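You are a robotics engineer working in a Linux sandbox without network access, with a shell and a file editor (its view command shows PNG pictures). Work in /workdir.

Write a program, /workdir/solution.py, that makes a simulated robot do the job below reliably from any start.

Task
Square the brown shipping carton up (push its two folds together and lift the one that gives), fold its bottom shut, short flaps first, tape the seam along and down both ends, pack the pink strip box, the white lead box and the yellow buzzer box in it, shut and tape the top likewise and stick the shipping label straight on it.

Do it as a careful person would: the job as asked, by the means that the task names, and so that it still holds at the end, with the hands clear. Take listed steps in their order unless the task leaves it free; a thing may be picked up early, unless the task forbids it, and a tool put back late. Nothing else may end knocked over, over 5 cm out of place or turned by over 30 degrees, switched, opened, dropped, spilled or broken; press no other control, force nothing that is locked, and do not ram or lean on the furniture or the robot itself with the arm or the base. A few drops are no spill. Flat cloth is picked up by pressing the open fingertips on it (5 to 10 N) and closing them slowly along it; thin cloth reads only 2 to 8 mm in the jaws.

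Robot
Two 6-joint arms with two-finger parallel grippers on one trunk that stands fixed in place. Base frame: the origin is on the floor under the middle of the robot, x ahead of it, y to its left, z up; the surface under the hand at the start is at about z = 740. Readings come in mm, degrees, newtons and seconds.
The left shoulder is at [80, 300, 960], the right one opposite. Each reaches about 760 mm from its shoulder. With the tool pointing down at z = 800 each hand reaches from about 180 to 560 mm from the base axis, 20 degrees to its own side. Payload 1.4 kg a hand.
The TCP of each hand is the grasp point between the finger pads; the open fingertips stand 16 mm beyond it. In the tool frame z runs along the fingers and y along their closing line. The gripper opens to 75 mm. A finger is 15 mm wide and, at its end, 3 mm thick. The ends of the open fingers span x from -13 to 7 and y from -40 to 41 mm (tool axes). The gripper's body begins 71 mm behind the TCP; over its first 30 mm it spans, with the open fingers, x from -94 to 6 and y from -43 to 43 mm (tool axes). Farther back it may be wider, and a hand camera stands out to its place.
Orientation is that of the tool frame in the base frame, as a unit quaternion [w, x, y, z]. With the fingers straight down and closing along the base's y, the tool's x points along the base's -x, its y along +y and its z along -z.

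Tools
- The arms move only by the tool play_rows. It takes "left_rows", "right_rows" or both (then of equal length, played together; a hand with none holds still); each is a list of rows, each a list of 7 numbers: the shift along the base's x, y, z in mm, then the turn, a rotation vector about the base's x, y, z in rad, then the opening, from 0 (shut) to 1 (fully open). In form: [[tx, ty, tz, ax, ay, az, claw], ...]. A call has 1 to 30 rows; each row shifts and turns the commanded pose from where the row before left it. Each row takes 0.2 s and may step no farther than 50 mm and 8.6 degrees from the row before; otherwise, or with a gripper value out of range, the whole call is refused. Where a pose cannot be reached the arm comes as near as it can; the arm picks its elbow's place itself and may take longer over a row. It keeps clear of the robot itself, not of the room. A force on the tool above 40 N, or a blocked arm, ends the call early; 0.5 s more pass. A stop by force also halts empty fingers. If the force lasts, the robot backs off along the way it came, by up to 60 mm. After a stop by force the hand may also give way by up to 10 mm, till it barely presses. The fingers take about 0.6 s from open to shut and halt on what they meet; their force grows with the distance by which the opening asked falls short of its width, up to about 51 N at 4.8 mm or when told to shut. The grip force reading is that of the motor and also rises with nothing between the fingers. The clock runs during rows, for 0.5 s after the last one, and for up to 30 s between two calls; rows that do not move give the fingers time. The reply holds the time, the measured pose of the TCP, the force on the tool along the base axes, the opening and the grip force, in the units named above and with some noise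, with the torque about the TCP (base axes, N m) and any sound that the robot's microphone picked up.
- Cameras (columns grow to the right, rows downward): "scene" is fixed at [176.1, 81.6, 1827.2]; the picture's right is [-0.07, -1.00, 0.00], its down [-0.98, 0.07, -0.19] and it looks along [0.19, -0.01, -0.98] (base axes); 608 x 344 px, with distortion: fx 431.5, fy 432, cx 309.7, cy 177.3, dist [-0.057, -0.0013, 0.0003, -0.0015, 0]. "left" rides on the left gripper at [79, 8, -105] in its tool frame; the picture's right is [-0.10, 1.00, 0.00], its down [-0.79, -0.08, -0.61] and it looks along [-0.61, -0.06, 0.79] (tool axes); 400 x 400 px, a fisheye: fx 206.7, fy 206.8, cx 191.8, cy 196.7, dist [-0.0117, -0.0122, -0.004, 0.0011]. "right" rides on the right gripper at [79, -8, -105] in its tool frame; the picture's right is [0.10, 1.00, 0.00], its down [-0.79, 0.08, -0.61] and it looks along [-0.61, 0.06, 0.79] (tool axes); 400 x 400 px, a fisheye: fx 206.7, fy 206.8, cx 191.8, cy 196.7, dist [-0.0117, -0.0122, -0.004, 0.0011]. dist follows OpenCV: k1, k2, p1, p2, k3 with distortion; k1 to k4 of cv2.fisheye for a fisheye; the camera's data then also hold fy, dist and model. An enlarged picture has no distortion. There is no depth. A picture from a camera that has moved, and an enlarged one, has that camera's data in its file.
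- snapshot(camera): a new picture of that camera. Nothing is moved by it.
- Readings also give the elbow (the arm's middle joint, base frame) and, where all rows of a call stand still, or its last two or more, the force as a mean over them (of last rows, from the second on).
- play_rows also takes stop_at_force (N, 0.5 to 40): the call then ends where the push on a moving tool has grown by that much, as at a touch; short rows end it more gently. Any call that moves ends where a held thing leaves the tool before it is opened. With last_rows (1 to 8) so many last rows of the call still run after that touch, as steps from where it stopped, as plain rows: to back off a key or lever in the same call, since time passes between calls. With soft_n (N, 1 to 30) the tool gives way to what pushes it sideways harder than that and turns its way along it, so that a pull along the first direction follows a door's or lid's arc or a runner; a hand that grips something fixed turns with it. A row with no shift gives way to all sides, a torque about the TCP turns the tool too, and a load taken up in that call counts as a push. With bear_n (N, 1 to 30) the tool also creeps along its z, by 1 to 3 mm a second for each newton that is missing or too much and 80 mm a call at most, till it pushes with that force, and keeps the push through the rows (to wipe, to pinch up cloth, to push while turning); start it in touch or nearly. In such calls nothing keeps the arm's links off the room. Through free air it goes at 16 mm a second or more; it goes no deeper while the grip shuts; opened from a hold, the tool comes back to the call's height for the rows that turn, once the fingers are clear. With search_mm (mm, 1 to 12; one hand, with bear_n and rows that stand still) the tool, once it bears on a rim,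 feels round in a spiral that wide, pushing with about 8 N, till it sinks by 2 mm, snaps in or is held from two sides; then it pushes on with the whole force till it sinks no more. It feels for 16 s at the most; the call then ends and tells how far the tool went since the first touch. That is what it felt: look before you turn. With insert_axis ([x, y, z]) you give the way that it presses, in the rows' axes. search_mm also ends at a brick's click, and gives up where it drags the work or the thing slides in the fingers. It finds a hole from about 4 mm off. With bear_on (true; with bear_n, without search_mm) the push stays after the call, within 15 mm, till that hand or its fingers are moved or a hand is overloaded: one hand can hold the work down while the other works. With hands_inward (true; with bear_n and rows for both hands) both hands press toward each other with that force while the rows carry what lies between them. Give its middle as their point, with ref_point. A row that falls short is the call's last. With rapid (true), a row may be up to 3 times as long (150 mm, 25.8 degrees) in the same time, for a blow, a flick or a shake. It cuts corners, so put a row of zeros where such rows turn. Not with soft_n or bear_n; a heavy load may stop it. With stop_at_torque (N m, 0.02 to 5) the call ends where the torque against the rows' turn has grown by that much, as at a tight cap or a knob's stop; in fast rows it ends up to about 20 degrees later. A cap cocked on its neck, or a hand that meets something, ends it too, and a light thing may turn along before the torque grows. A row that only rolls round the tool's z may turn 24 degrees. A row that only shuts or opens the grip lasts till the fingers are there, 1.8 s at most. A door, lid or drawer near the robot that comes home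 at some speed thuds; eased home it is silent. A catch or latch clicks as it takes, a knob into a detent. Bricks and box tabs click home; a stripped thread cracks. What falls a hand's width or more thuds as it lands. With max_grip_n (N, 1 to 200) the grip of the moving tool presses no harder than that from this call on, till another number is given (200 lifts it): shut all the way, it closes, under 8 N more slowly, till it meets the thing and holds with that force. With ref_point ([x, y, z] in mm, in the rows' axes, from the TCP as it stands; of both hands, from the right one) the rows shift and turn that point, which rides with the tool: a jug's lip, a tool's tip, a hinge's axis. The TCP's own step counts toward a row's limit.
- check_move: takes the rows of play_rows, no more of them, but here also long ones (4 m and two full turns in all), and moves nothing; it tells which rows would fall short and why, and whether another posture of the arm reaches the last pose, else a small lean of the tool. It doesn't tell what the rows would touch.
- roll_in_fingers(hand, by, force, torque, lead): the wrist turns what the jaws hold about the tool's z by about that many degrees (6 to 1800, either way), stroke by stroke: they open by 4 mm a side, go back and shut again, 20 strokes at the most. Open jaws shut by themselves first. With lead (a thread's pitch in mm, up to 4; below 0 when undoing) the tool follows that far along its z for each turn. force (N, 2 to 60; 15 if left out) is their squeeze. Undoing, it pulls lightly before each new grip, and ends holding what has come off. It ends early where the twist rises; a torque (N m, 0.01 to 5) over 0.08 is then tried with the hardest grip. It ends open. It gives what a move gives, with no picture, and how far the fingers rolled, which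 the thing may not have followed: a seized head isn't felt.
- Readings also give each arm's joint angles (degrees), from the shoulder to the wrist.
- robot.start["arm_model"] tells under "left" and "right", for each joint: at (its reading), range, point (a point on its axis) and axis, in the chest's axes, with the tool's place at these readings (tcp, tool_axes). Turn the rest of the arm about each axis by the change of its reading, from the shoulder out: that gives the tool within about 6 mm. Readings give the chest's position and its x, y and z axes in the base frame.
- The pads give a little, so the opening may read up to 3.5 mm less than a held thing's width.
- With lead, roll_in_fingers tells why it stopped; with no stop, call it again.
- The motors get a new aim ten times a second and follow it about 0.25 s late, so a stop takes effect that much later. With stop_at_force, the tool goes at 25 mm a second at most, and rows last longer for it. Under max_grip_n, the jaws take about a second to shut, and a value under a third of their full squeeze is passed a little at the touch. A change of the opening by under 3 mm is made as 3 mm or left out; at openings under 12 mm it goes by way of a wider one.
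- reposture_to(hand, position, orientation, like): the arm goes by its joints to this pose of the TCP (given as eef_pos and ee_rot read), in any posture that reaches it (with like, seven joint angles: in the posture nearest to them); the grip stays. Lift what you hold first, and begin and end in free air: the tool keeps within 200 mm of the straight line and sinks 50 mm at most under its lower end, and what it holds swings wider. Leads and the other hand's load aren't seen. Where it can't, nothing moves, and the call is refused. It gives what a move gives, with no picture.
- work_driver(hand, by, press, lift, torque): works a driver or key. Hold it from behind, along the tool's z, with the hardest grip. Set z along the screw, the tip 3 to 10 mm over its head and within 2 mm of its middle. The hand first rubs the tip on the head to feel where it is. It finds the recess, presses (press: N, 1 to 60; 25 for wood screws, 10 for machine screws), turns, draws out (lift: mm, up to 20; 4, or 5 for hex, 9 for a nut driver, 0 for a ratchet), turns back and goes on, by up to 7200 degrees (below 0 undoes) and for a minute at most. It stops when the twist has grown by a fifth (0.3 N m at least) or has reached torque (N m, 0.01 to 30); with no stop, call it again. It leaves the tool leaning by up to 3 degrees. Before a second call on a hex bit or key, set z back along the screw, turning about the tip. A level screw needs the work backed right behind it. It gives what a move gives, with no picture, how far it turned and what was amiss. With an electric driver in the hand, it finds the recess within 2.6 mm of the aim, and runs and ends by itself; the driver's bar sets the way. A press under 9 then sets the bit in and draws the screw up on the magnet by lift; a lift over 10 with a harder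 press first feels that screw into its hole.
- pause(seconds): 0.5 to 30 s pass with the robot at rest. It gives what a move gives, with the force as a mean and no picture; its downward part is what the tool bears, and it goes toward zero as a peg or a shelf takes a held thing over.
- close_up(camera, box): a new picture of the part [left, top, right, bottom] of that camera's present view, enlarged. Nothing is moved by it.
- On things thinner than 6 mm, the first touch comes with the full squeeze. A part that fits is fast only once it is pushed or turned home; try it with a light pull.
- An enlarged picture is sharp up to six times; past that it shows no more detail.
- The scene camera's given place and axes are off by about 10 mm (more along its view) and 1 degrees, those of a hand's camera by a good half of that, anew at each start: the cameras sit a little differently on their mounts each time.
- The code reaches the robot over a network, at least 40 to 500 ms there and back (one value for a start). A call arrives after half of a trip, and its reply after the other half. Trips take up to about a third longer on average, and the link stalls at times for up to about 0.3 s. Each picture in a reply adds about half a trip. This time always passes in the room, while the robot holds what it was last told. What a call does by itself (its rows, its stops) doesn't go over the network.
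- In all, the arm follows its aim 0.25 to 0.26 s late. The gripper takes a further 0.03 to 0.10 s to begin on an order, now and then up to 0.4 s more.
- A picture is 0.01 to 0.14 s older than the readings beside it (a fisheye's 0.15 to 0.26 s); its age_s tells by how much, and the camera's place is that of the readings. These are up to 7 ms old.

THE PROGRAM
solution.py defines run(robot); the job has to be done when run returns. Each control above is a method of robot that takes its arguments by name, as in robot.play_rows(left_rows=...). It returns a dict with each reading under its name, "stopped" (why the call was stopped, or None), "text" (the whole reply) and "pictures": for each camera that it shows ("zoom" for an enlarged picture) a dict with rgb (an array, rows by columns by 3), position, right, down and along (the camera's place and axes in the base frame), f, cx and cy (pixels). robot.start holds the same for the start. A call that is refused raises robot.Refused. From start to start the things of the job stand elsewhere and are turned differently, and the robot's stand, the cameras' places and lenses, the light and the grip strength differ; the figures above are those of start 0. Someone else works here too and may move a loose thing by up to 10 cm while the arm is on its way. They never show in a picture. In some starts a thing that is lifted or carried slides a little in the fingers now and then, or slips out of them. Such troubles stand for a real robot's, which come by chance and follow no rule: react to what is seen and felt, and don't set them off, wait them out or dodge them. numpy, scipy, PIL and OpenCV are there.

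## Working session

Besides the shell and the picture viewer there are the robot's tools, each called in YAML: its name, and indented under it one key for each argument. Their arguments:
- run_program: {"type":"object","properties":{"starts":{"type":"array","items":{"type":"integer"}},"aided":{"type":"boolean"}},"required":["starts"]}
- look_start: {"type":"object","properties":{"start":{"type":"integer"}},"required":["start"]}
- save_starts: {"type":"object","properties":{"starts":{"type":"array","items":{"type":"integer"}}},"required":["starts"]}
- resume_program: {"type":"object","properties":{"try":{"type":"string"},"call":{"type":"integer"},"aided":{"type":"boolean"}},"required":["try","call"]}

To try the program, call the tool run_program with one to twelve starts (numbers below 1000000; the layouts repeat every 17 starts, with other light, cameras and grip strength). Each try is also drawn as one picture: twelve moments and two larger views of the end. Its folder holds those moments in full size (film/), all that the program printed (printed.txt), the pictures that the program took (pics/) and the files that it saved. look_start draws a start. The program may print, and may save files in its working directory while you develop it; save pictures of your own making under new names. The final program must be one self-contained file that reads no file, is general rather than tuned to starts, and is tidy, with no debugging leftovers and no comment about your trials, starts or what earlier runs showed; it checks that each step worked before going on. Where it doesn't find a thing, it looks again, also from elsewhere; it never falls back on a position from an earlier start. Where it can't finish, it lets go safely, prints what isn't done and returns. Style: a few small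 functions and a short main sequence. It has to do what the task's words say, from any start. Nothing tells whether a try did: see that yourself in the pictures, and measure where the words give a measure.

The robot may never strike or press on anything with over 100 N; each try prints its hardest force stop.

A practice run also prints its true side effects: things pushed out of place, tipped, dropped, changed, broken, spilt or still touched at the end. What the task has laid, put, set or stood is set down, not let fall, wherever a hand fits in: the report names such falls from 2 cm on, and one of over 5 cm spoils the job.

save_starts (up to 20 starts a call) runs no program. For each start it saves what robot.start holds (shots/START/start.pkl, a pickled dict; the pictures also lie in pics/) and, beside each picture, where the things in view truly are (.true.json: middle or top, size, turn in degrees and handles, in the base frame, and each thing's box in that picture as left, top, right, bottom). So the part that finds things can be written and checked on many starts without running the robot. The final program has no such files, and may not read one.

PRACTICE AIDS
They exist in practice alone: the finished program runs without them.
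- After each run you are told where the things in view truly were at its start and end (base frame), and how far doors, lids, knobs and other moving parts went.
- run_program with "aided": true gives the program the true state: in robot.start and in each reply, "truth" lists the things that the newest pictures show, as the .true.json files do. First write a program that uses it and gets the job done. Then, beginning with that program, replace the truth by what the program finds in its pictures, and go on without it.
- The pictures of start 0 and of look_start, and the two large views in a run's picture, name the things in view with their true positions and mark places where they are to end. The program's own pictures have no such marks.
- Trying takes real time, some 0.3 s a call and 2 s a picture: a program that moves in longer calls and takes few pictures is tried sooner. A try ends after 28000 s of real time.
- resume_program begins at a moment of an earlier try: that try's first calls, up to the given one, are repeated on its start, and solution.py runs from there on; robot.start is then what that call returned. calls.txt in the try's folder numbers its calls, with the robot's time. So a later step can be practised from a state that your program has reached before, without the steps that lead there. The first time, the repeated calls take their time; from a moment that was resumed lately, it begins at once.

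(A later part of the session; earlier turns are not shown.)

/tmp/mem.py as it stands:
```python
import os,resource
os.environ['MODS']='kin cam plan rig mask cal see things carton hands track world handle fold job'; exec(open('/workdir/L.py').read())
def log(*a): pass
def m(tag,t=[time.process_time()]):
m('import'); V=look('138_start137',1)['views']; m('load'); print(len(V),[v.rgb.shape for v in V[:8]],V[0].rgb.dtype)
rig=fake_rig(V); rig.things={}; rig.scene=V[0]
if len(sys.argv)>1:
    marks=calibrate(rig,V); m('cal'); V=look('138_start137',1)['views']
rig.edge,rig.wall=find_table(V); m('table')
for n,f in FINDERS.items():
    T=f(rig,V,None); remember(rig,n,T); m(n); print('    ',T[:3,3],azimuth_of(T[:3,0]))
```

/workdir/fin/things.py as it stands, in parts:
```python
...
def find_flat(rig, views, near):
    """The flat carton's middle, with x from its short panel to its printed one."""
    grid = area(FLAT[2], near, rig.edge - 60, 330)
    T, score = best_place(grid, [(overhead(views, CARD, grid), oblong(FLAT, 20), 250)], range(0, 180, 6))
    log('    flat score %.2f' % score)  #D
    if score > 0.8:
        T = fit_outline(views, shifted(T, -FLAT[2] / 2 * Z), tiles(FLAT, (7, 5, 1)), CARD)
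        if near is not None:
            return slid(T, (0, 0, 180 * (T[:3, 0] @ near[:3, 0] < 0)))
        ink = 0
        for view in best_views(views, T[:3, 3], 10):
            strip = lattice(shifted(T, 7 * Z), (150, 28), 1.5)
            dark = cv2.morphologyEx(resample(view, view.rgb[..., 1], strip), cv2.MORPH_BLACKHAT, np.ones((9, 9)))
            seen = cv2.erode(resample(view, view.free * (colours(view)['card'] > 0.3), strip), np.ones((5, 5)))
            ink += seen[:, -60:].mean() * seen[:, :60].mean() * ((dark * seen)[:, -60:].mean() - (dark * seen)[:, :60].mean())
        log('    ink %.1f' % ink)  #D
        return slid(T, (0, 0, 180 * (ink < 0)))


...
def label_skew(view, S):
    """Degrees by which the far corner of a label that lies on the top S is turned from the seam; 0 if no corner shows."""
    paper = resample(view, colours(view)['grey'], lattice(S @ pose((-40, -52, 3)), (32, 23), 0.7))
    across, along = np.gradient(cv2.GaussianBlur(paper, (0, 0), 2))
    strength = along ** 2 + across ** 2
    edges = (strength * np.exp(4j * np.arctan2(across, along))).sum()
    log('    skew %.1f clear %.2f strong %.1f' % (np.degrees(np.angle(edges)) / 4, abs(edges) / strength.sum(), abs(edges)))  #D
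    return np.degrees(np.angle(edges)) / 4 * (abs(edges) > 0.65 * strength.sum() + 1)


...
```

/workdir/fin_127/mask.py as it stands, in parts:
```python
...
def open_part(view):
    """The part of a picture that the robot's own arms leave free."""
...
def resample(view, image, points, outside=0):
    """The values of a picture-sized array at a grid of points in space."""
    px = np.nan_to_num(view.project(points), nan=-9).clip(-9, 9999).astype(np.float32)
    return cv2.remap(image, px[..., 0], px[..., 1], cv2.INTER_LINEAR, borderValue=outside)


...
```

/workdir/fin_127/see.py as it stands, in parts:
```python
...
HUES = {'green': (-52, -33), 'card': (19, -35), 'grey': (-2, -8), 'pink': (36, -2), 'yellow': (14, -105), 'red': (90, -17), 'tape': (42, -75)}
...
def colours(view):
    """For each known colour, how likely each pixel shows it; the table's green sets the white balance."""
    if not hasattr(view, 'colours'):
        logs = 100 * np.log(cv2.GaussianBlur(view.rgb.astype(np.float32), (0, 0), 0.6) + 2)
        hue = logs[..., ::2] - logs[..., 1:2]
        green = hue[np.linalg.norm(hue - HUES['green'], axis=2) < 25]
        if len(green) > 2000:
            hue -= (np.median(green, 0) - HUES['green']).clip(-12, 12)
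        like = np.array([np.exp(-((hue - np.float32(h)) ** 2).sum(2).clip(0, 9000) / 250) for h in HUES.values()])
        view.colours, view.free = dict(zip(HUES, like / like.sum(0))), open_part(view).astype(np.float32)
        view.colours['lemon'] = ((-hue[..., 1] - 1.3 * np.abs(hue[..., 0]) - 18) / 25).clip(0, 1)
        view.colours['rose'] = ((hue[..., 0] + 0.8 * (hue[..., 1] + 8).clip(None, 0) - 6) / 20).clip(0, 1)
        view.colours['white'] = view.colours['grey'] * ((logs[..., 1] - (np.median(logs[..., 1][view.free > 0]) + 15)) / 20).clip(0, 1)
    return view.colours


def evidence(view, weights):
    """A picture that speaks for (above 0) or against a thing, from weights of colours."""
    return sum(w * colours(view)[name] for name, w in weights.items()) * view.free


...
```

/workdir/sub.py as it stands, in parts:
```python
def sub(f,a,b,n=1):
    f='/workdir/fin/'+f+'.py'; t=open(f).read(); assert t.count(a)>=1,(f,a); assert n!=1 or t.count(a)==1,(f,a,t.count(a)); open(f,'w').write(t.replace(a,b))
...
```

```bash
cd /workdir && cat fin/cal.py fin/track.py fin/dev.py
```

```text
from mask import *

PLANES = [(pose((480, 0, 755), turn(Z, -90)), (660, 330)), (pose((740, 0, 873), turn(Z, -90) @ turn(X, 60)), (520, 280))]
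LIKELY_ERROR = np.r_[np.tile([3] * 6 + [4] * 3 + [0.6] * 3, 2), [10] * 3, [1] * 3]


def features(view, F, half, step=1.5):
    """Places and descriptors of printed marks, taken from the picture as laid on a plane."""
    grid = lattice(F, half, step)
    towards = view.T[:3, 3] - grid
    detail = towards @ F[:3, 2] / (towards ** 2).sum(2) * view.f[0]
    usable = cv2.erode(resample(view, open_part(view), grid) * (detail > 0.15).astype(np.uint8), np.ones((11, 11), np.uint8), borderValue=0)
    grey = resample(view, cv2.cvtColor(view.rgb, cv2.COLOR_RGB2GRAY), grid)
    sift = cv2.SIFT_create(contrastThreshold=0.02, edgeThreshold=6)
    found = {(round(k.pt[0]), round(k.pt[1]), round(k.size)): k for k in sift.detect(grey, usable) if k.size < 12}
    marks = [cv2.KeyPoint(*k.pt, k.size, 0, k.response, k.octave) for k in found.values()]
    if len(marks) < 3:
        return np.zeros((0, 3)), np.zeros((0, 128), np.float32)
    marks, looks = sift.compute(grey, marks)
    places = (np.array([k.pt for k in marks]) - 0.25) * step - half
    return apply(F, np.c_[places, np.zeros(len(places))]), looks


def match_marks(views):
    """For every mark its view and its direction from that camera, and the pairs of marks that look alike."""
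    owner, sight, pairs = [], [], []
    for F, half in PLANES:
        seen = []
        for k, view in enumerate(views):
            places, looks = features(view, F, half)
            for first, others, their in seen if len(places) else ():
                unlike = (looks ** 2).sum(1)[:, None] + (their ** 2).sum(1) - 2 * looks @ their.T
                unlike += 1e6 * (cdist(places, others) > 200)
                best, two = unlike.argmin(1), np.partition(unlike, 1, axis=1)
                good = (two[:, 0] < 0.45 * two[:, 1]) & (two[:, 0] < 200 ** 2) & (unlike.argmin(0)[best] == np.arange(len(best)))
                pairs.append(np.c_[len(owner) + np.flatnonzero(good), first + best[good]])
            if len(places):
                seen.append((len(owner), places, looks))
                owner += [k] * len(places)
                sight.append(units(apply(inv(view.T), places)))
    return np.array(owner), np.vstack(sight), np.vstack(pairs)


def set_errors(rig, views, errors):
    """Give the arms and cameras these errors; returns the poses of the views."""
    for hand, own in zip(SIDE, (errors[:12], errors[12:24])):
        for arm in [rig.arms[hand]] + [view.arms[hand] for view in views]:
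            arm.offset, arm.mount = own[:6], nudge(own[6:])
    place = pose(rig.robot.start['pictures']['scene']['position'])
    rig.scene_shift = place @ nudge(errors[24:]) @ inv(place)
    for view in views:
        rig.correct(view)
    return np.array([view.T for view in views])


def refine(misses, x, likely, scale, rounds=2):
    """Robust least squares; likely holds the usual sizes of the unknowns."""
    for _ in range(rounds):
        now = misses(x)
        slope = np.column_stack([(misses(x + 1e-3 * e) - now) / 1e-3 for e in np.eye(len(x))])
        weighted = slope.T * (0.2 / (scale ** 2 + now ** 2))
        x = x - np.linalg.solve(weighted @ slope + np.diag(likely ** -2.0), weighted @ now + x / likely ** 2)
    return x


def meet(origins, rays, group, weight):
    """The points where groups of rays meet, and each ray's miss in pixels and its length."""
    across = (np.eye(3) - rays[:, :, None] * rays[:, None]) * weight[:, None, None]
    add = coo_matrix((np.ones(len(group)), (group, np.arange(len(group))))).tocsr()
    points = np.linalg.solve((add @ across.reshape(-1, 9)).reshape(-1, 3, 3) + 1e-12 * np.eye(3), (add @ (across @ origins[..., None])[..., 0])[..., None])[..., 0]
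    reach = points[group] - origins
    return points, 207 * (units(reach) - rays), np.linalg.norm(reach, axis=1)


def calibrate(rig, views):
    """Find the errors of the joints and cameras from marks seen in several views; returns the marks' places."""
    owner, sight, pairs = match_marks(views)
    scene = np.array([view.camera == 'scene' for view in views])[owner]
    pairs = pairs[~scene[pairs].all(1)]

    def rays(errors, *marks):
        T = set_errors(rig, views, errors)
        return [(T[owner[k], :3, 3], (T[owner[k], :3, :3] @ sight[k, :, None])[..., 0]) for k in marks]

    def pair_misses(errors, pairs):
        (p, a), (q, b) = rays(errors, *pairs.T)
        m, n = np.cross(units(q - p), a), np.cross(units(q - p), b)
        return 207 * (m * b).sum(1) / np.sqrt((m * m).sum(1) + (n * n).sum(1) + 1e-4)
    errors = np.zeros(len(LIKELY_ERROR))
    for scale in (8, 3, 1):
        errors = refine(lambda e: pair_misses(e, pairs[::1 + len(pairs) // 6000]), errors, LIKELY_ERROR, scale)
    for limit in (2.0, 1.2):
        links = pairs[np.abs(pair_misses(errors, pairs)) < limit]
        group = connected_components(coo_matrix((np.ones(len(links)), links.T), shape=(len(owner),) * 2), directed=False)[1]
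        marks, weight, keep = np.arange(len(owner)), np.full(len(owner), 1e-5), np.ones(len(owner), bool)
        for most in (30, 8, 4, 2 * limit, 2 * limit):
            keep &= np.bincount(group, keep)[group] >= 3
            marks, weight, group = marks[keep], weight[keep], np.unique(group[keep], return_inverse=True)[1]
            for _ in range(2):
                points, miss, length = meet(*rays(errors, marks)[0], group, weight)
                miss = np.linalg.norm(miss, axis=1)
                weight = np.minimum(length, 500) ** -2 / (1 + (3 * miss / most) ** 2)
            keep = (miss < most) & (length < np.where(scene[marks], 2500, 900))
        errors = refine(lambda e: meet(*rays(e, marks)[0], group, weight)[1].ravel(), errors, LIKELY_ERROR, 0.6)
    points, miss, _ = meet(*rays(errors, marks)[0], group, weight)
    log('cal', len(owner), len(pairs), len(marks), 'scene', scene[marks].sum(), 'rms %.2f' % np.sqrt((miss ** 2).sum(1).mean()), np.bincount(owner[marks]))  #D
    log('cal', np.array2string(errors, precision=2, max_line_width=2000))  #D
    return points[np.bincount(group) >= 4]
from carton import *

EDGE_SPOTS = np.array([np.roll((1, side, along), 0) if k == 0 else (1, along, side) for k in (0, 1) for side in (-1, 1) for along in np.linspace(-0.86, 0.86, 7)], float)
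EDGE_OUT = np.where(np.abs(EDGE_SPOTS) == 1, EDGE_SPOTS, 0) * (0, 1, 1)
EDGE_RUN = np.abs(EDGE_OUT[:, [0, 2, 1]])
CARTON = {'card': 1, 'tape': 0.8, 'green': -1, 'grey': -0.8, 'pink': -0.3, 'yellow': -0.3, 'red': -0.3}
TICKS = np.linspace(-1, 1, 41)
NAMES = ('x', 'y', 'yaw', 'walls', *FLAPS)


def depths(panels, eye, points):
    """How far behind each point its line of sight passes through each panel; inf where it misses."""
    normals = units(np.cross(panels[:, 1], panels[:, 2]))
    local = np.linalg.inv(np.stack([panels[:, 1], panels[:, 2], normals], 1))
    start, ways = (eye - panels[:, :1]) @ local, units(points - eye) @ local
    far = -start[..., 2] / (ways[..., 2] + 1e-9)
    hit = (np.abs(start + far[..., None] * ways).max(-1) < 1) & (far > 0)
    return np.where(hit, far - np.linalg.norm(points - eye, axis=1), np.inf)


def edge_profiles(view, carton, reach):
    """For the edge spots that a view shows: their numbers, their directions across the edge, and how well the picture fits each shift that way."""
    panels, eye = carton.panels(), view.T[:3, 3]
    points, runs, outs = ((table @ panels).reshape(-1, 3) for table in (EDGE_SPOTS, EDGE_RUN, EDGE_OUT))
    normals = units(np.cross(runs, outs))
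    across = units(np.cross(runs, points - eye))
    across *= np.sign((across * outs).sum(1))[:, None]
    points = points + 2 * np.abs((normals * across).sum(1))[:, None] * across
    beyond = depths(panels, eye, points + 3.5 * across)
    parallel = np.abs(normals[::len(EDGE_SPOTS)] @ normals.T) > 0.94
    px = view.project(points + np.array([0 * across, across, units(runs)]))
    shown = np.flatnonzero((beyond.min(0) > -12) & ~(parallel & (beyond < 25)).any(0) & (depths(panels, eye, points - 2.5 * across).min(0) > -25)
                           & np.isfinite(px).all((0, 2)) & (resample(view, view.free, points[None])[0] > 0.5))
    if not len(shown):
        return shown, across[shown], np.zeros((0, len(TICKS))), np.zeros(0), np.zeros(0)
    spot, step, run = (a[shown, None, None] for a in (px[0], px[1] - px[0], px[2] - px[0]))
    scale = np.linalg.norm(step, axis=-1, keepdims=True)
    lines = spot + reach * TICKS[:, None] * step + vec(-2.5, 0, 2.5)[:, None, None] * run
    half = np.maximum(max(1.0, reach / 20), 1.0 / scale) * step
    inner, outer = (cv2.remap(view.layers, (lines + s * half).reshape(len(shown), -1, 2).astype(np.float32), None, cv2.INTER_LINEAR).reshape(len(shown), 3, -1, 4) for s in (-1, 1))
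    free = np.minimum(inner[..., 3], outer[..., 3]).min(1) > 0.99
    change = ((inner - outer)[..., :2].mean(1) ** 2).sum(-1)
    edge = change / (change + 100) * free
    card = (inner + outer)[..., 2].mean(1) / 2
    outline = np.isinf(beyond.min(0))[shown]
    behind = np.exp(-np.abs(TICKS[:, None] - TICKS) * 3) * (TICKS[:, None] > TICKS + 0.06) / 5
    weight = np.sqrt(np.linalg.norm(runs[shown], axis=1) / 60) * (0.8 if view.camera == 'scene' else np.minimum(1, scale.ravel() / 0.9))
    inside, outside = (free - card) @ behind.T, card @ behind
    fit = edge - 0.4 * free - 0.25 * inside - 0.1 * outline[:, None] * outside
    return shown, across[shown], fit * weight[:, None], weight, outline


def varied(carton, change):
    return carton.changed(*change[:3], **{name: carton.angles[name] + c for name, c in zip(NAMES[3:], change[3:])})


def strayed(carton, guess):
    """The change that leads from the guess to the carton."""
    turns = {name: carton.angles[name] for name in NAMES[3:]}
    S = guess.changed(**turns).S
    yaw = azimuth_of(turn(Z, -azimuth_of(S[:3, 0])) @ carton.S[:3, 0])
    return np.r_[(carton.S - S)[:2, 3], yaw, [turns[name] - guess.angles[name] for name in turns]]


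def snug(views, carton, reach, guess, spread):
    """Shift the carton's edges by up to reach so that they fit the pictures best; also gives the fit."""
    spots = [(EDGE_SPOTS @ varied(carton, change).panels()).reshape(-1, 3) for change in np.eye(9, 8)]
    found = [edge_profiles(view, carton, reach) for view in views]
    shown, across, fits, weights, outline = (np.concatenate(part) for part in zip(*found))
    slopes = ((np.array(spots[:-1]) - spots[-1])[:, shown] * across).sum(2)
    fits = np.pad(gaussian_filter1d(fits, max(2, 1.2 * 20 / reach), axis=1, mode='nearest'), ((0, 0), (1, 1)), 'minimum')
    rows, off = np.arange(len(shown)), strayed(carton, guess)

    def score(changes):
        ticks = (changes @ slopes * (20 / reach) + 21.5).clip(0, 42).astype(int)
        return fits[rows, ticks].sum(1) - 1.5 * np.log1p(((off + changes) / spread) ** 2).sum(1)
    random = np.random.default_rng(0)
    middle, width = np.zeros(8), np.minimum(reach * vec(0.4, 0.4, 0.15, 0.2, 0.3, 0.3, 0.3, 0.3), spread)
    for _ in range(8):
        changes = middle + width * random.normal(size=(250, 8))
        best = changes[np.argsort(-score(changes))[:20]]
        middle, width = best.mean(0), 0.3 * width + 0.7 * best.std(0)
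    return varied(carton, middle), score(middle[None])[0], weights[outline > 0].sum()


def prepare(view):
    card = evidence(view, CARTON)
    logs = 100 * np.log(cv2.GaussianBlur(view.rgb.astype(np.float32), (0, 0), 0.7) + 8)
    view.layers = np.dstack([logs.mean(2), 1.5 * (logs[..., 0] - logs[..., 1]), card, view.free]).astype(np.float32)


def track(views, guess, loose):
    """The carton near a guess that fits the pictures best, with the angles that are loose; and how well it fits."""
    for view in views:
        prepare(view)
    spread = vec(12, 12, 4, *(25 if name in loose else 3 for name in NAMES[3:]))

    def best_of(cartons, *reaches):
        for reach in reaches:
            fits = sorted((snug(views, carton, reach, guess, spread) for carton in cartons), key=lambda fit: -fit[1])
            cartons = [fit[0] for fit in fits[:max(2, len(fits) // 4)]]
        return fits[0]

    def unfolded(best):
        for name in loose:
            tried = best_of([best[0].changed(**{name: angle}) for angle in range(2, 104, 12)], 14)[0]
            best = best_of([best[0], tried, tried], 8)
        return best
    best = unfolded(best_of([guess, best_of([guess], 32)[0]], 14, 8))
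    for yaw, enough in ((0, 0.2), (22, 0.1), (-22, 0.1)):
        if best[1] < enough * best[2]:
            starts = [guess, guess.changed(**best[0].angles)][:1 + bool(loose)]
            wide = [start.changed(x, y, yaw) for x, y in itertools.product(range(-90, 91, 36), repeat=2) for start in starts]
            best = max(best, unfolded(best_of(wide, 36, 22, 14, 8)), key=lambda fit: fit[1])
    return Carton(best[0].S, **{**guess.angles, **{name: best[0].angles[name] for name in loose}}), best[1] / max(best[2], 1)
import pickle, os, time, traceback, sys
np.set_printoptions(precision=1,suppress=True,linewidth=200)
_logf=open('log.txt','w'); _trf=open('trace.txt','w'); DEV={'n':0,'G':np.eye(4),'look':0,'step':''}
def log(*a): print(*a,file=_logf,flush=True)
def status(rig,tag='',hands=SIDE):
    for h in hands:
        a=rig.arms[h]; T=a.at()
        log('  ',tag,'t%.0f'%rig.reply['time'],h[0],'at',T[:3,3],'err',T[:3,3]-a.aim[:3,3],'%.1fdeg'%gap(T,a.aim)[1],'F',a.force,'w',a.width)
class Counted:
    def __init__(s,robot): s.__dict__.update(_r=robot,start=robot.start,Refused=robot.Refused)
    def __getattr__(s,k):
        f=getattr(s._r,k)
        def g(**a):
            if k=='play_rows' and FILM and not a.pop('whole',0):
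                n=len(a.get('left_rows') or a['right_rows'])
                for i in range(0,n,FILM):
                    r=g(whole=1,**{q:x[i:i+FILM] if q.endswith('rows') else x for q,x in a.items()}); spy(RIG[0],r)
                    if r['stopped']: break
                return r
            DEV['n']+=1; r=f(**a)
            if k in('play_rows','pause') and RIG:
                w=sys._getframe(1); st=[]
                while w: st.append('%s:%d'%(w.f_code.co_name,w.f_lineno)); w=w.f_back
                print(DEV['n'],'t%.1f'%r['time'],len(a.get('left_rows') or a.get('right_rows') or []),'<'.join(x.split(':')[0] for x in st[1:4]),*['| %s q %s trail %s F %s w %.1f g %.0f'%(h[0],read_joints(r,h),joints_for(h,RIG[0].arms[h].sent)[0]-read_joints(r,h),np.r_[r[h+'_wrist_force'],100*np.array(r[h+'_torque'])],r[h+'_grip_width'],r[h+'_grasp_force']) for h in SIDE if h+'_rows' in a],r['stopped'] or '',file=_trf,flush=True)
            for l in r['text'].split('\n'):
                if 'hear' in l and 'rip' not in l: log('     HEARD',l[:100])
            return r
        return g
RIG=[]
def spy(rig,r=None,tag=''):
    rig.moved=False
    for a in rig.arms.values(): a.read(r or rig.reply)
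    V=close_up(rig,vec(380,0,840),260)+[rig.look(h) for h in SIDE if h[0] in SPY]; T=truths(V); c=rig.carton and true_carton(T,rig.carton,DEV['G']); keep('spy',V)
    P=[apply(inv(under(c) if abs(c.S[2,1])>0.7 else c.S),apply(a.at(),a.point)).round() if c else a.at()[:3,3].round() for a in rig.arms.values()]
    log('     spy',tag,DEV['look'],c and show(c),'L',P[0],rig.arms['left'].force.round(),'R',P[1],rig.arms['right'].force.round())
def truths(views): return {t['name'].replace('brown shipping carton','c').strip():t for v in views for t in v.truth or []}
def true_things(T):
    o={k.split()[0]:pose(t['centre'],turn(Z,t['yaw'])) for k,t in T.items() if 'box' in k}
    if 'c inside' in T: t=T['c inside']; R=turn(Z,t['yaw']); o['flat']=pose(vec(*t['top'][:2],745)+44.5*R[:,1]+77*R[:,0],R)
    if 'red tape gun' in T: t=T['red tape gun']; o['gun']=pose(t['centre'],turn(Z,t['yaw']))
    if 'shipping label' in T: t=T['shipping label']; o['label']=pose(t['centre'],turn(Z,t['yaw']+90))
    return o
def yaw_of(T): return np.degrees(np.arctan2(T[1,0],T[0,0]))
def miss(k,F,T):
    p=180 if k in BOXES else 360
    return '%s %s'%(k,None) if F is None else '%s %s %.0f'%(k,F[:2,3].round(),yaw_of(F))+('' if T is None else ' err %s %.1f'%(F[:2,3]-(DEV['G']@T)[:2,3],(yaw_of(F)-yaw_of(DEV['G']@T)+p/2)%p-p/2))
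def keep(name,views,**extra):
    os.makedirs('looks',exist_ok=True); DEV['look']+=1
    V=[{**{k:x for k,x in v.__dict__.items() if k not in('colours','free')},'arms':{h:a.__dict__ for h,a in v.arms.items()}} for v in views]
    pickle.dump(dict(extra,views=V,G=DEV['G'],step=DEV['step'],n=DEV['n']),open('looks/%03d_%s.pkl'%(DEV['look'],name),'wb'))
def align(rig,views,F):
    keep('survey',views); T=true_things(truths(views)); ks=[k for k in F if F[k] is not None and k in T and gap(F[k],T[k])[0]<60]
    if len(ks)>2:
        A=np.array([F[k][:3,3] for k in ks]); B=np.array([T[k][:3,3] for k in ks]); a,b=A.mean(0),B.mean(0)
        R=turn(Z,np.degrees(np.arctan2(np.cross(B-b,A-a)[:,2].sum(),((A-a)*(B-b))[:,:2].sum()))); DEV['G']=pose((a-R@b)*(1,1,0),R)
    log('edge %.0f wall %.0f'%(rig.edge,rig.wall),'|'.join(miss(k,F[k],T.get(k)) for k in F))
def noted(rig,name,views,F):
    log('   #%d'%(DEV['look']+1),'t%.0f'%rig.reply['time'],miss(name,F,true_things(truths(views)).get(name)),[v.camera[0] for v in views]); keep(name,views,found=F,near=rig.things.get(name),thing=name)
def cparts(th):
    c,s=np.cos(np.radians(th)),np.sin(np.radians(th)); P={}
    for n,p,h in (('front',(-75*c,-75*s-2),50.5),('back',(75*c,75*s+2),50.5),('left',(-110-2*s,2*c),46.5),('right',(110+2*s,-2*c),46.5)):
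        P['c %s wall'%n if n!='front' else 'c']=('centre',vec(p[0],0,p[1]))
        P['c %s bottom flap'%n]=('pivot',vec(p[0],-h,p[1])); P['c %s top flap'%n]=('pivot',vec(p[0],h,p[1]))
    return P
def true_carton(T,guess,G):
    top=guess.angles['other']>45; last=DEV.setdefault('angles',{})
    last.update({k:t['now'] for k,t in T.items() if 'now' in t})
    th=next((T[k]['now'] if k!='c back wall' else 180-T[k]['now'] for k in ('c left wall','c right wall','c back wall') if k in T),last.get('th',2)); last['th']=th
    P=cparts(th); ks=[k for k in P if k in T]
    if len(ks)<3: return None
    A=[P[k][1] for k in ks]; B=[vec(*T[k][P[k][0]]) for k in ks]; a,b=np.mean(A,0),np.mean(B,0)
    A=[p-a for p in A]; B=[p-b for p in B]
    for k in ks:
        if 'flap' in k and k.split()[1] in('front','back'):
            A.append(X*60*(1 if k in('c back bottom flap','c front top flap') else -1)); B.append(60*vec(*T[k]['axis']))
    R=Rotation.align_vectors(np.array(B),np.array(A))[0].as_matrix(); K=G@pose(b-R@a,R)
    sx=1 if K[:3,0]@guess.S[:3,0]>0 else -1; z=Y*(1 if top else -1); y=np.cross(z,X*sx)
    S=K@pose(z*50.5,np.column_stack([X*sx,y,z])); e='top' if top else 'bottom'
    names=dict(far='back' if y[2]>0 else 'front',near='front' if y[2]>0 else 'back',right='right' if sx>0 else 'left',left='left' if sx>0 else 'right')
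    c=Carton(S,walls=180-th if top else th,other=guess.angles['other'],**{k:last.get('c %s %s flap'%(n,e),0) for k,n in names.items()})
    c.legs=[last.get('c %s %s flap'%(n,'bottom' if top else 'top'),0) for n in names.values()]; return c
def show(c): return '%s yaw %.1f tip %.0f '%(c.S[:3,3],yaw_of(c.S)+90,np.degrees(np.arccos(min(1,max(abs(c.S[2,2]),abs(c.S[2,1]))))))+' '.join('%s=%.0f'%(k[0],a) for k,a in c.angles.items() if k!='other')
def tracked(rig,views,guess,loose,c,fit):
    T=truths(views); true=true_carton(T,c,DEV['G']); tag='   #%d t%.0f %s'%(DEV['look']+1,rig.reply['time'],''.join(v.camera[0] for v in views))
    keep('carton',views,guess=(guess.S,guess.angles),loose=loose,true=true and (true.S,true.angles,true.legs),blocks=dict(rig.blocks),found=(c.S,c.angles))
    log(tag,show(c),'fit %.2f'%fit,'| off' if true else '',*([c.S[:2,3]-true.S[:2,3],'%.1f'%(yaw_of(c.S)-yaw_of(true.S)),' '.join('%s%+.0f'%(k[0],a-true.angles[k]) for k,a in c.angles.items() if abs(a-true.angles[k])>4),'tip %s'%show(true).split('tip ')[1].split()[0]] if true else []))
def peek(rig,*cams):
    r=[rig.look(c) for c in cams]; return r,truths(r)
def gunlog(rig,S,tag):
    R=rig.arms['right']; s=''
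    if tag in('ready','first half','down'):
        V,T=peek(rig,'right','scene'); keep('gun_held',V,grip=R.hold,S=S); g=T.get('red tape gun')
        if g: s='grip off %s'%apply(inv(R.at()@inv(R.hold)),apply(DEV['G'],g['centre']))
    log('    ',tag,'roller',apply(inv(S),apply(R.at(),R.point)),'F',S[:3,:3].T@R.force,'w',R.width,s)
def boxlog(rig):
    V,T=peek(rig,'left'); keep('packed',V,S=rig.carton.S)
    log('     boxes',*['%s %s %.0f tilt %s'%(k[:5],apply(inv(rig.carton.S)@DEV['G'],t['centre']).round(),t['yaw'],t.get('tilt')) for k,t in T.items() if 'box' in k])
def labellog(rig,tag):
    V,T=peek(rig,'right','scene'); keep('label_'+tag,V,S=rig.carton.S); t=T.get('shipping label'); R=rig.arms['right']
    log('     label',tag,t and (apply(inv(rig.carton.S)@DEV['G'],t['centre']).round(),'yaw',t['yaw']+yaw_of(DEV['G'])-yaw_of(rig.carton.S),'tilt',t.get('tilt')),'w',R.width)
def pack_state(rig):
    d={k:v for k,v in rig.__dict__.items() if k not in('robot','arms','scene','carton','reply','last_seen')}
    return dict(rig=d,arms={h:a.__dict__ for h,a in rig.arms.items()},scene=rig.scene and {k:v for k,v in rig.scene.__dict__.items() if k not in('arms','colours','free')},carton=rig.carton and (rig.carton.S,rig.carton.angles),dev=dict(DEV))
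def run_dev(robot):
    rig=Rig(Counted(robot)); first=0; RIG.append(rig)
    if RESUME:
        s=pickle.load(open('/workdir/runs/%s/ck%02d.pkl'%RESUME,'rb')); first=RESUME[1]; rig.__dict__.update(s['rig']); DEV.update(s['dev'])
        for h in SIDE: rig.arms[h].__dict__.update(s['arms'][h])
        rig.scene=View.__new__(View); rig.scene.__dict__.update(s['scene']); rig.last_seen=rig.carton=s['carton'] and Carton(s['carton'][0],**s['carton'][1])
    try:
        for k,(step,_) in enumerate(STEPS):
            if first<=k<=LAST:
                DEV['step']='%02d_%s'%(k,step.__name__); log('== %d %s call %d t%.0f'%(k,step.__name__,DEV['n'],rig.reply['time'])); pickle.dump(pack_state(rig),open('ck%02d.pkl'%k,'wb')); attempt(rig,step)
        log('DONE t%.0f'%rig.reply['time']); pickle.dump(pack_state(rig),open('ck%02d.pkl'%(min(LAST,len(STEPS))+1),'wb')); log('call',DEV['n'])
    except Failed as e: log('FAILED',e,'call',DEV['n'])
    except Exception: log('CRASH',traceback.format_exc()[-900:])
run=run_dev
```

```bash
cd /workdir && grep -n "colours" fin/*.py | grep -v "^fin/see.py\|dev.py"; python3 - <<'E'
from sub import *
sub('see','''        view.colours, view.free = dict(zip(HUES, like / like.sum(0))), open_part(view).astype(np.float32)
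        view.colours['lemon'] = ((-hue[..., 1] - 1.3 * np.abs(hue[..., 0]) - 18) / 25).clip(0, 1)
        view.colours['rose'] = ((hue[..., 0] + 0.8 * (hue[..., 1] + 8).clip(None, 0) - 6) / 20).clip(0, 1)
        view.colours['white'] = view.colours['grey'] * ((logs[..., 1] - (np.median(logs[..., 1][view.free > 0]) + 15)) / 20).clip(0, 1)
    return view.colours
''','''        view.free = open_part(view).astype(np.float32)
        maps = dict(zip(HUES, like / like.sum(0)))
        maps['lemon'] = (-hue[..., 1] - 1.3 * np.abs(hue[..., 0]) - 18) / 25
        maps['rose'] = (hue[..., 0] + 0.8 * (hue[..., 1] + 8).clip(None, 0) - 6) / 20
        maps['white'] = maps['grey'] * ((logs[..., 1] - (np.median(logs[..., 1][view.free > 0]) + 15)) / 20).clip(0, 1)
        view.colours = {name: (255 * likely.clip(0, 1) + 0.5).astype(np.uint8) for name, likely in maps.items()}
    return view.colours
''')
sub('see','"""For each known colour, how likely each pixel shows it; the','"""For each known colour, how likely (0 to 255) each pixel shows it; the')
sub('see',"return sum(w * colours(view)[name] for name, w in weights.items()) * view.free","return sum(np.float32(w / 255) * colours(view)[name] for name, w in weights.items()) * view.free")
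sub('things',"view.free * (colours(view)['card'] > 0.3)","np.float32(evidence(view, {'card': 1}) > 0.3)")
sub('things',"resample(view, colours(view)['grey'], lattice","resample(view, colours(view)['grey'] / np.float32(255), lattice")
E
python3 /tmp/mem.py 1
```

```text
fin/things.py:78:            seen = cv2.erode(resample(view, view.free * (colours(view)['card'] > 0.3), strip), np.ones((5, 5)))
fin/things.py:101:    """How much of a level oblong shows these colours."""
fin/things.py:107:    colours(view)
fin/things.py:137:    paper = resample(view, colours(view)['grey'], lattice(S @ pose((-40, -52, 3)), (32, 23), 0.7))
import     cpu 0.0  peak 96 now 96
load       cpu 0.0  peak 112 now 112
32 [(344, 608, 3), (346, 608, 3), (346, 608, 3), (346, 608, 3), (346, 608, 3), (346, 608, 3), (400, 400, 3), (400, 400, 3)] uint8
cal        cpu 21.1  peak 230 now 168
table      cpu 1.7  peak 240 now 240
flat       cpu 0.8  peak 241 now 241
     [422.67 -51.44 745.  ] -85.17255527007632
gun        cpu 1.1  peak 241 now 241
     [ 534.6  -468.21  769.  ] -0.20834579447821458
label      cpu 1.1  peak 241 now 241
     [ 537.99 -286.79  811.53] 4.478279909325524
yellow     cpu 1.3  peak 241 now 241
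     [524.55 278.45 757.  ] 90.66536354895067
pink       cpu 1.4  peak 241 now 241
     [409.44 226.03 758.  ] 110.33469188418663
white      cpu 1.5  peak 241 now 241
     [402.27 387.89 759.  ] 71.51603148345284
```

```bash
cd /workdir && cat fin/rig.py
```

```text
from kin import *
from cam import *
from plan import *

JOINT_LAG = vec(0.3, 1.0, 0.9, 0.7, 0.9, 0.6)
JOINT_GIVE = vec(0.06, 0.085, 0.06, 0.42, 0.65, 0.5)
JOINT_SPRING = np.radians(vec(80, 80, 80, 10, 10, 10))
MOST_TRIM = vec(3.5, 3.5, 3.5, 14, 14, 8)
TIP = vec(-3, 0, 16)


class Failed(Exception):
    """A step of the job did not work."""


def check(fine, what):
    if not fine:
        raise Failed(what)


def weight_torques(hand, q):
    """Rough torque (N m) of the arm's own weight about each joint."""
    T, points, directions = chain(hand, q)
    masses = vec(1.3, 0.9, 0.45, 0.35, 0.55, 0.1)
    places = np.vstack([(points[1:4] + points[2:5]) / 2, apply(T, [(-44, 0, -150), (-44, 0, -90), (70, 0, -110)])])
    first = [0, 0, 1, 2, 3, 4]
    moments = np.array([masses[k:] @ (places[k:] - points[j]) for j, k in enumerate(first)])
    return 0.00981 * (moments[:, 0] * directions[:, 1] - moments[:, 1] * directions[:, 0])


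class Arm:
    """One arm: its calibration, its aim, the push it keeps up and what was last commanded."""

    def __init__(self, hand, reply):
        self.hand = hand
        self.offset, self.mount = np.zeros(6), np.eye(4)
        self.claw = min(1.0, reply[hand + '_grip_width'] / 75)
        self.least_width, self.adrift = 0.0, False
        self.carry(None)
        self.read(reply)
        self.rest_here(reply)

    def carry(self, name, grip=np.eye(4), spheres=(), weight=0.0, middle=(0, 0, 0), point=None):
        """Note what the hand holds with this grip: spheres round it, its weight, its middle and its working point."""
        back = inv(grip)
        self.load, self.hold, self.held = name, grip, [(*apply(back, sphere[:3]), sphere[3]) for sphere in spheres]
        self.weight, self.weight_at, self.point = weight, apply(back, middle), TIP if point is None else apply(back, point)

    def rest_here(self, reply):
        """At the start and after a stop, the commanded pose is the measured one."""
        self.sent = read_pose(reply, self.hand)
        self.push, self.lead, self.trim = np.zeros(3), np.zeros(6), np.zeros(6)
        self.aim = self.at()

    def read(self, reply):
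        self.q = read_joints(reply, self.hand)
        self.width, self.force = reply[self.hand + '_grip_width'], np.array(reply[self.hand + '_wrist_force'])

    def error(self, q):
        return self.offset + JOINT_GIVE * weight_torques(self.hand, q)

    def strain(self):
        """Degrees by which the joints trail their command beyond friction."""
        trail = joints_for(self.hand, self.sent)[0] - self.q
        return trail - np.clip(trail, -JOINT_LAG, JOINT_LAG)

    def at(self):
        """Where the tool truly is."""
        return chain(self.hand, self.q + self.error(self.q) - JOINT_GIVE * JOINT_SPRING * self.strain())[0]

    def motor_joints(self, T):
        q = joints_for(self.hand, T)[0]
        return q - self.error(q)

    def margin(self, T):
        q, free = joints_for(self.hand, T)
        q = q - self.offset
        return min((q - JOINT_LOW).min(), (JOINT_HIGH - q).min()) + min(0.0, free + 2)

    def comfort(self, T):
        """Like margin, but it also shuns a nearly straight elbow, which is weak and ill calibrated."""
        return min(self.margin(T), (joints_for(self.hand, T)[0][2] - 34) / 2)

    def effort(self, q, push):
        """Extra joint angles that make the tool push with this force and bear its load."""
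        T, points, directions = chain(self.hand, q)
        moments = np.cross(apply(T, self.point) - points, push) + np.cross(apply(T, self.weight_at) - points, self.weight * Z)
        return (moments * directions).sum(1) / 1000 * (1 / JOINT_SPRING + JOINT_GIVE)

    def command(self, T, push):
        """The pose to command, led a little so that joint friction does not leave the tool behind."""
        q = self.motor_joints(T)
        self.lead = np.clip(self.lead + np.clip(4 * (q - self.motor_joints(self.aim)), -1.2, 1.2), -JOINT_LAG, JOINT_LAG)
        self.aim, self.push = T, push
        return self.pose_for(q + self.lead + self.trim + self.effort(q, push))

    def pose_for(self, q):
        return chain(self.hand, np.clip(q, JOINT_LOW + 0.7, JOINT_HIGH - 0.7))[0]

    def row(self, T):
        step = np.r_[T[:3, 3] - self.sent[:3, 3], rotvec(T[:3, :3] @ self.sent[:3, :3].T), self.claw]
        self.sent, self.least_width = T, 0.0 if self.claw else self.least_width
        return step.tolist()


class Rig:
    def __init__(self, robot):
        self.robot, self.reply = robot, robot.start
        self.arms = {hand: Arm(hand, robot.start) for hand in SIDE}
        self.blocks, self.things, self.scene_shift = {}, {}, np.eye(4)
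        self.moved = self.corners_bent = False
        self.scene = self.edge = self.wall = self.carton = self.last_seen = self.gun_home = None

    def take(self, reply):
        self.reply = reply
        for arm in self.arms.values():
            arm.read(reply)

    def send(self, commands, restarts=300, **options):
        """Play commanded poses, one a row; steps that are too long for a row are split. Tells whether nothing stopped them."""
        check(restarts > 0, 'an arm cannot get any farther')
        fine = {h: [self.arms[h].sent] for h in commands}
        for goals in zip(*commands.values()):
            starts = [poses[-1] for poses in fine.values()]
            parts = int(max(max(gap(a, b) / vec(48, 8.3)) for a, b in zip(starts, goals))) + 1
            for poses, a, b in zip(fine.values(), starts, goals):
                poses += [blend(a, b, (k + 1) / parts) for k in range(parts)]
        for i in range(1, len(poses), 30):
            self.take(self.robot.play_rows(**{h + '_rows': [self.arms[h].row(T) for T in fine[h][i:i + 30]] for h in fine}, **options))
            stop, self.moved = self.reply['stopped'] or '', True
            short = re.findall(r'(left|right) hand out of reach.*?row (\d+).*?short by ([\d.]+)', self.reply['text'])
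            slipped = [h for h, arm in self.arms.items() if arm.width < arm.least_width]
            log('STOP', stop, short, slipped) if stop or short or slipped else 0  #D
            if 'left the tool' in stop and not slipped:
                row = min(i + int(re.search(r'row (\d+)', stop)[1]), len(poses) - 1)
                rest = {h: fine[h][row:] if h in fine else [arm.sent] * (len(poses) - row) for h, arm in self.arms.items()}
                for h, arm in self.arms.items():
                    arm.sent = read_pose(self.reply, h)
                return self.send(rest, restarts - 1, **options)
            for arm in self.arms.values() if stop else ():
                arm.rest_here(self.reply)
            check(not slipped, 'something slipped out of the fingers')
            if stop:
                return False
            if short:
                row = i + int(short[0][1])
                for h in fine:
                    self.arms[h].sent = fine[h][row - 1]
                for h, _, missing in short:
                    before, aim = fine[h][row - 2:row]
                    self.arms[h].sent, self.arms[h].adrift = blend(aim, before, min(1, float(missing) / max(1, gap(aim, before)[0]))), True
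                return row < len(poses) and self.send({h: fine[h][row:] for h in fine}, restarts - 5, **options)
        return True

    def anchor(self, hand):
        """After a row that fell short the commanded pose is not known; this sets it anew, in free air."""
        arm = self.arms[hand]
        x, y, z, w = Rotation.from_matrix(arm.sent[:3, :3]).as_quat()
        with suppress(self.robot.Refused):
            self.take(self.robot.reposture_to(hand=hand, position=arm.sent[:3, 3].tolist(), orientation=[w, x, y, z], like=list(self.reply[hand + '_joint angles'])))
            arm.adrift = False
        log('ANCHOR', hand, arm.adrift, joints_for(hand, arm.sent)[0] - arm.q, self.reply['text'][:200])  #D

    def move(self, paths, claw=None, push=None, speed=100.0, spin=25.0, rest=0, **options):
        """Both hands pass their poses together, at mm and degrees a second at most, and build up a push."""
        size = max(len(p) if isinstance(p, list) else 1 for p in paths.values())

        def spread(first, values):
            values = [first] + (values if isinstance(values, list) else [values])
            return values + values[-1:] * (size + 1 - len(values))
        pushes = {h: spread(self.arms[h].push, (push or {}).get(h, self.arms[h].push)) for h in paths}
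        paths = {h: spread(self.arms[h].aim, p) for h, p in paths.items()}
        seconds = [max(max(*(gap(paths[h][k], paths[h][k + 1]) / vec(speed, spin)),
                           np.linalg.norm(pushes[h][k + 1] - pushes[h][k]) / 20, 1e-4) for h in paths) for k in range(size)]
        clock = np.r_[0, np.cumsum(seconds)]
        marks = np.interp(np.linspace(0, clock[-1], int(np.ceil(clock[-1] / 0.2)) + 1)[1:], clock, np.arange(size + 1))
        marks = [(min(int(m), size - 1), m - min(int(m), size - 1)) for m in list(marks) + [size] * rest]
        commands = {}
        for h, p in paths.items():
            arm, f = self.arms[h], pushes[h]
            arm.claw = (claw or {}).get(h, arm.claw)
            poses = [blend(p[k], p[k + 1], s) for k, s in marks]
            worst = min(poses, key=arm.margin)
            log('UNREACHABLE', h, worst[:3, 3], joints_for(h, worst)) if arm.margin(worst) < 0 else 0  #D
            check(arm.margin(worst) > min(0, arm.margin(arm.aim)) - 9, 'the %s hand cannot reach its place' % h)
            commands[h] = [arm.command(T, f[k] + s * (f[k + 1] - f[k])) for T, (k, s) in zip(poses, marks)]
        return self.send(commands, **options)

    def room(self, hand, skip=()):
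        """A function that tells how far spheres of this arm keep from everything known."""
        other = self.arms['left' if hand == 'right' else 'right']
        others = whole_arm(other.hand, other.aim, other.width, other.held)
        blocks = FIXED + [b for name, b in self.blocks.items() if name not in skip]
        return lambda spheres: clearance(spheres, blocks, others)

    def travel(self, hand, goal, claw=None, speed=170, spin=35):
        """A planned move through free air."""
        arm = self.arms[hand]
        width = max(arm.width, 75 * (claw or 0))
        way, free = plan_path(joints_for(hand, arm.aim)[0], joints_for(hand, goal)[0], lambda q: balls(hand, q, width, arm.held), self.room(hand))
        log('TIGHT', hand, free, goal[:3, 3]) if free < 0 else 0  #D
        check(free > -25, 'the %s hand finds no free way' % hand)
        if self.move({hand: [chain(hand, q)[0] for q in way]}, None if claw is None else {hand: claw}, speed=speed, spin=spin) and arm.adrift:
            self.anchor(hand)

    def settle(self, *hands, within=2.0, tries=3):
        """Small corrections in free air until the tools are at their aims."""
        for _ in range(tries):
            commands = {}
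            for h in hands:
                arm = self.arms[h]
                if np.linalg.norm(apply(arm.at(), arm.point) - apply(arm.aim, arm.point)) > within:
                    goal = arm.motor_joints(arm.aim)
                    held = arm.trim + arm.effort(goal, arm.push)
                    miss, pull = goal - arm.q, joints_for(h, arm.sent)[0] - held - arm.q
                    way = np.sign(miss)
                    lead = way * np.clip(way * pull, 0.7 * JOINT_LAG, 3 * JOINT_LAG)
                    arm.lead = np.where(np.abs(miss) > 0.15, lead, pull - miss)
                    commands[h] = [arm.pose_for(goal + arm.lead + held)]
            if not commands:
                break
            self.send(commands)

    def firm(self, paths, push=None, bearing=None, limit=1.0, **options):
        """Like move, but after each pose the command is led by what the tools lag, except along a bearing direction."""
        for goals in zip(*paths.values()):
            if not self.move(dict(zip(paths, goals)), push=push, **options):
                return False
            for h in paths:
                arm, free = self.arms[h], (bearing or {}).get(h, np.zeros(3))
                off = apply(arm.at(), arm.point) - apply(arm.aim, arm.point)
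                miss = arm.motor_joints(shifted(arm.aim, free * (free @ off))) - arm.q
                arm.trim = np.clip(arm.trim + 0.8 * (miss - np.clip(miss, -0.3, 0.3)), -limit * MOST_TRIM, limit * MOST_TRIM)
        return True

    def relax(self, *hands):
        for h in hands:
            self.arms[h].trim = np.zeros(6)

    def grip(self, claw, **options):
        for h, opening in claw.items():
            self.arms[h].claw = opening
        return self.send({h: [self.arms[h].sent] for h in claw}, **options)

    def look(self, camera, box=None):
        """A picture, taken at rest, with the camera's corrected pose."""
        if self.moved and camera in self.arms:
            self.take(self.robot.pause(seconds=0.5))
            self.moved = False
        if box is None:
            reply = self.robot.snapshot(camera=camera)
        else:
            reply = self.robot.close_up(camera=camera, box=[int(b) for b in box])
        view = View(reply['pictures'][camera if box is None else 'zoom'])
        view.camera, view.given = camera, view.T
        view.arms = {h: copy.copy(arm) for h, arm in self.arms.items()}
        view.truth, view.time = reply.get('truth'), self.reply['time']  #D
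        self.correct(view)
        return view

    def correct(self, view):
        if view.camera in view.arms:
            arm = view.arms[view.camera]
            view.T = arm.at() @ inv(chain(arm.hand, arm.q)[0]) @ view.given @ arm.mount
        else:
            view.T = self.scene_shift @ view.given
```

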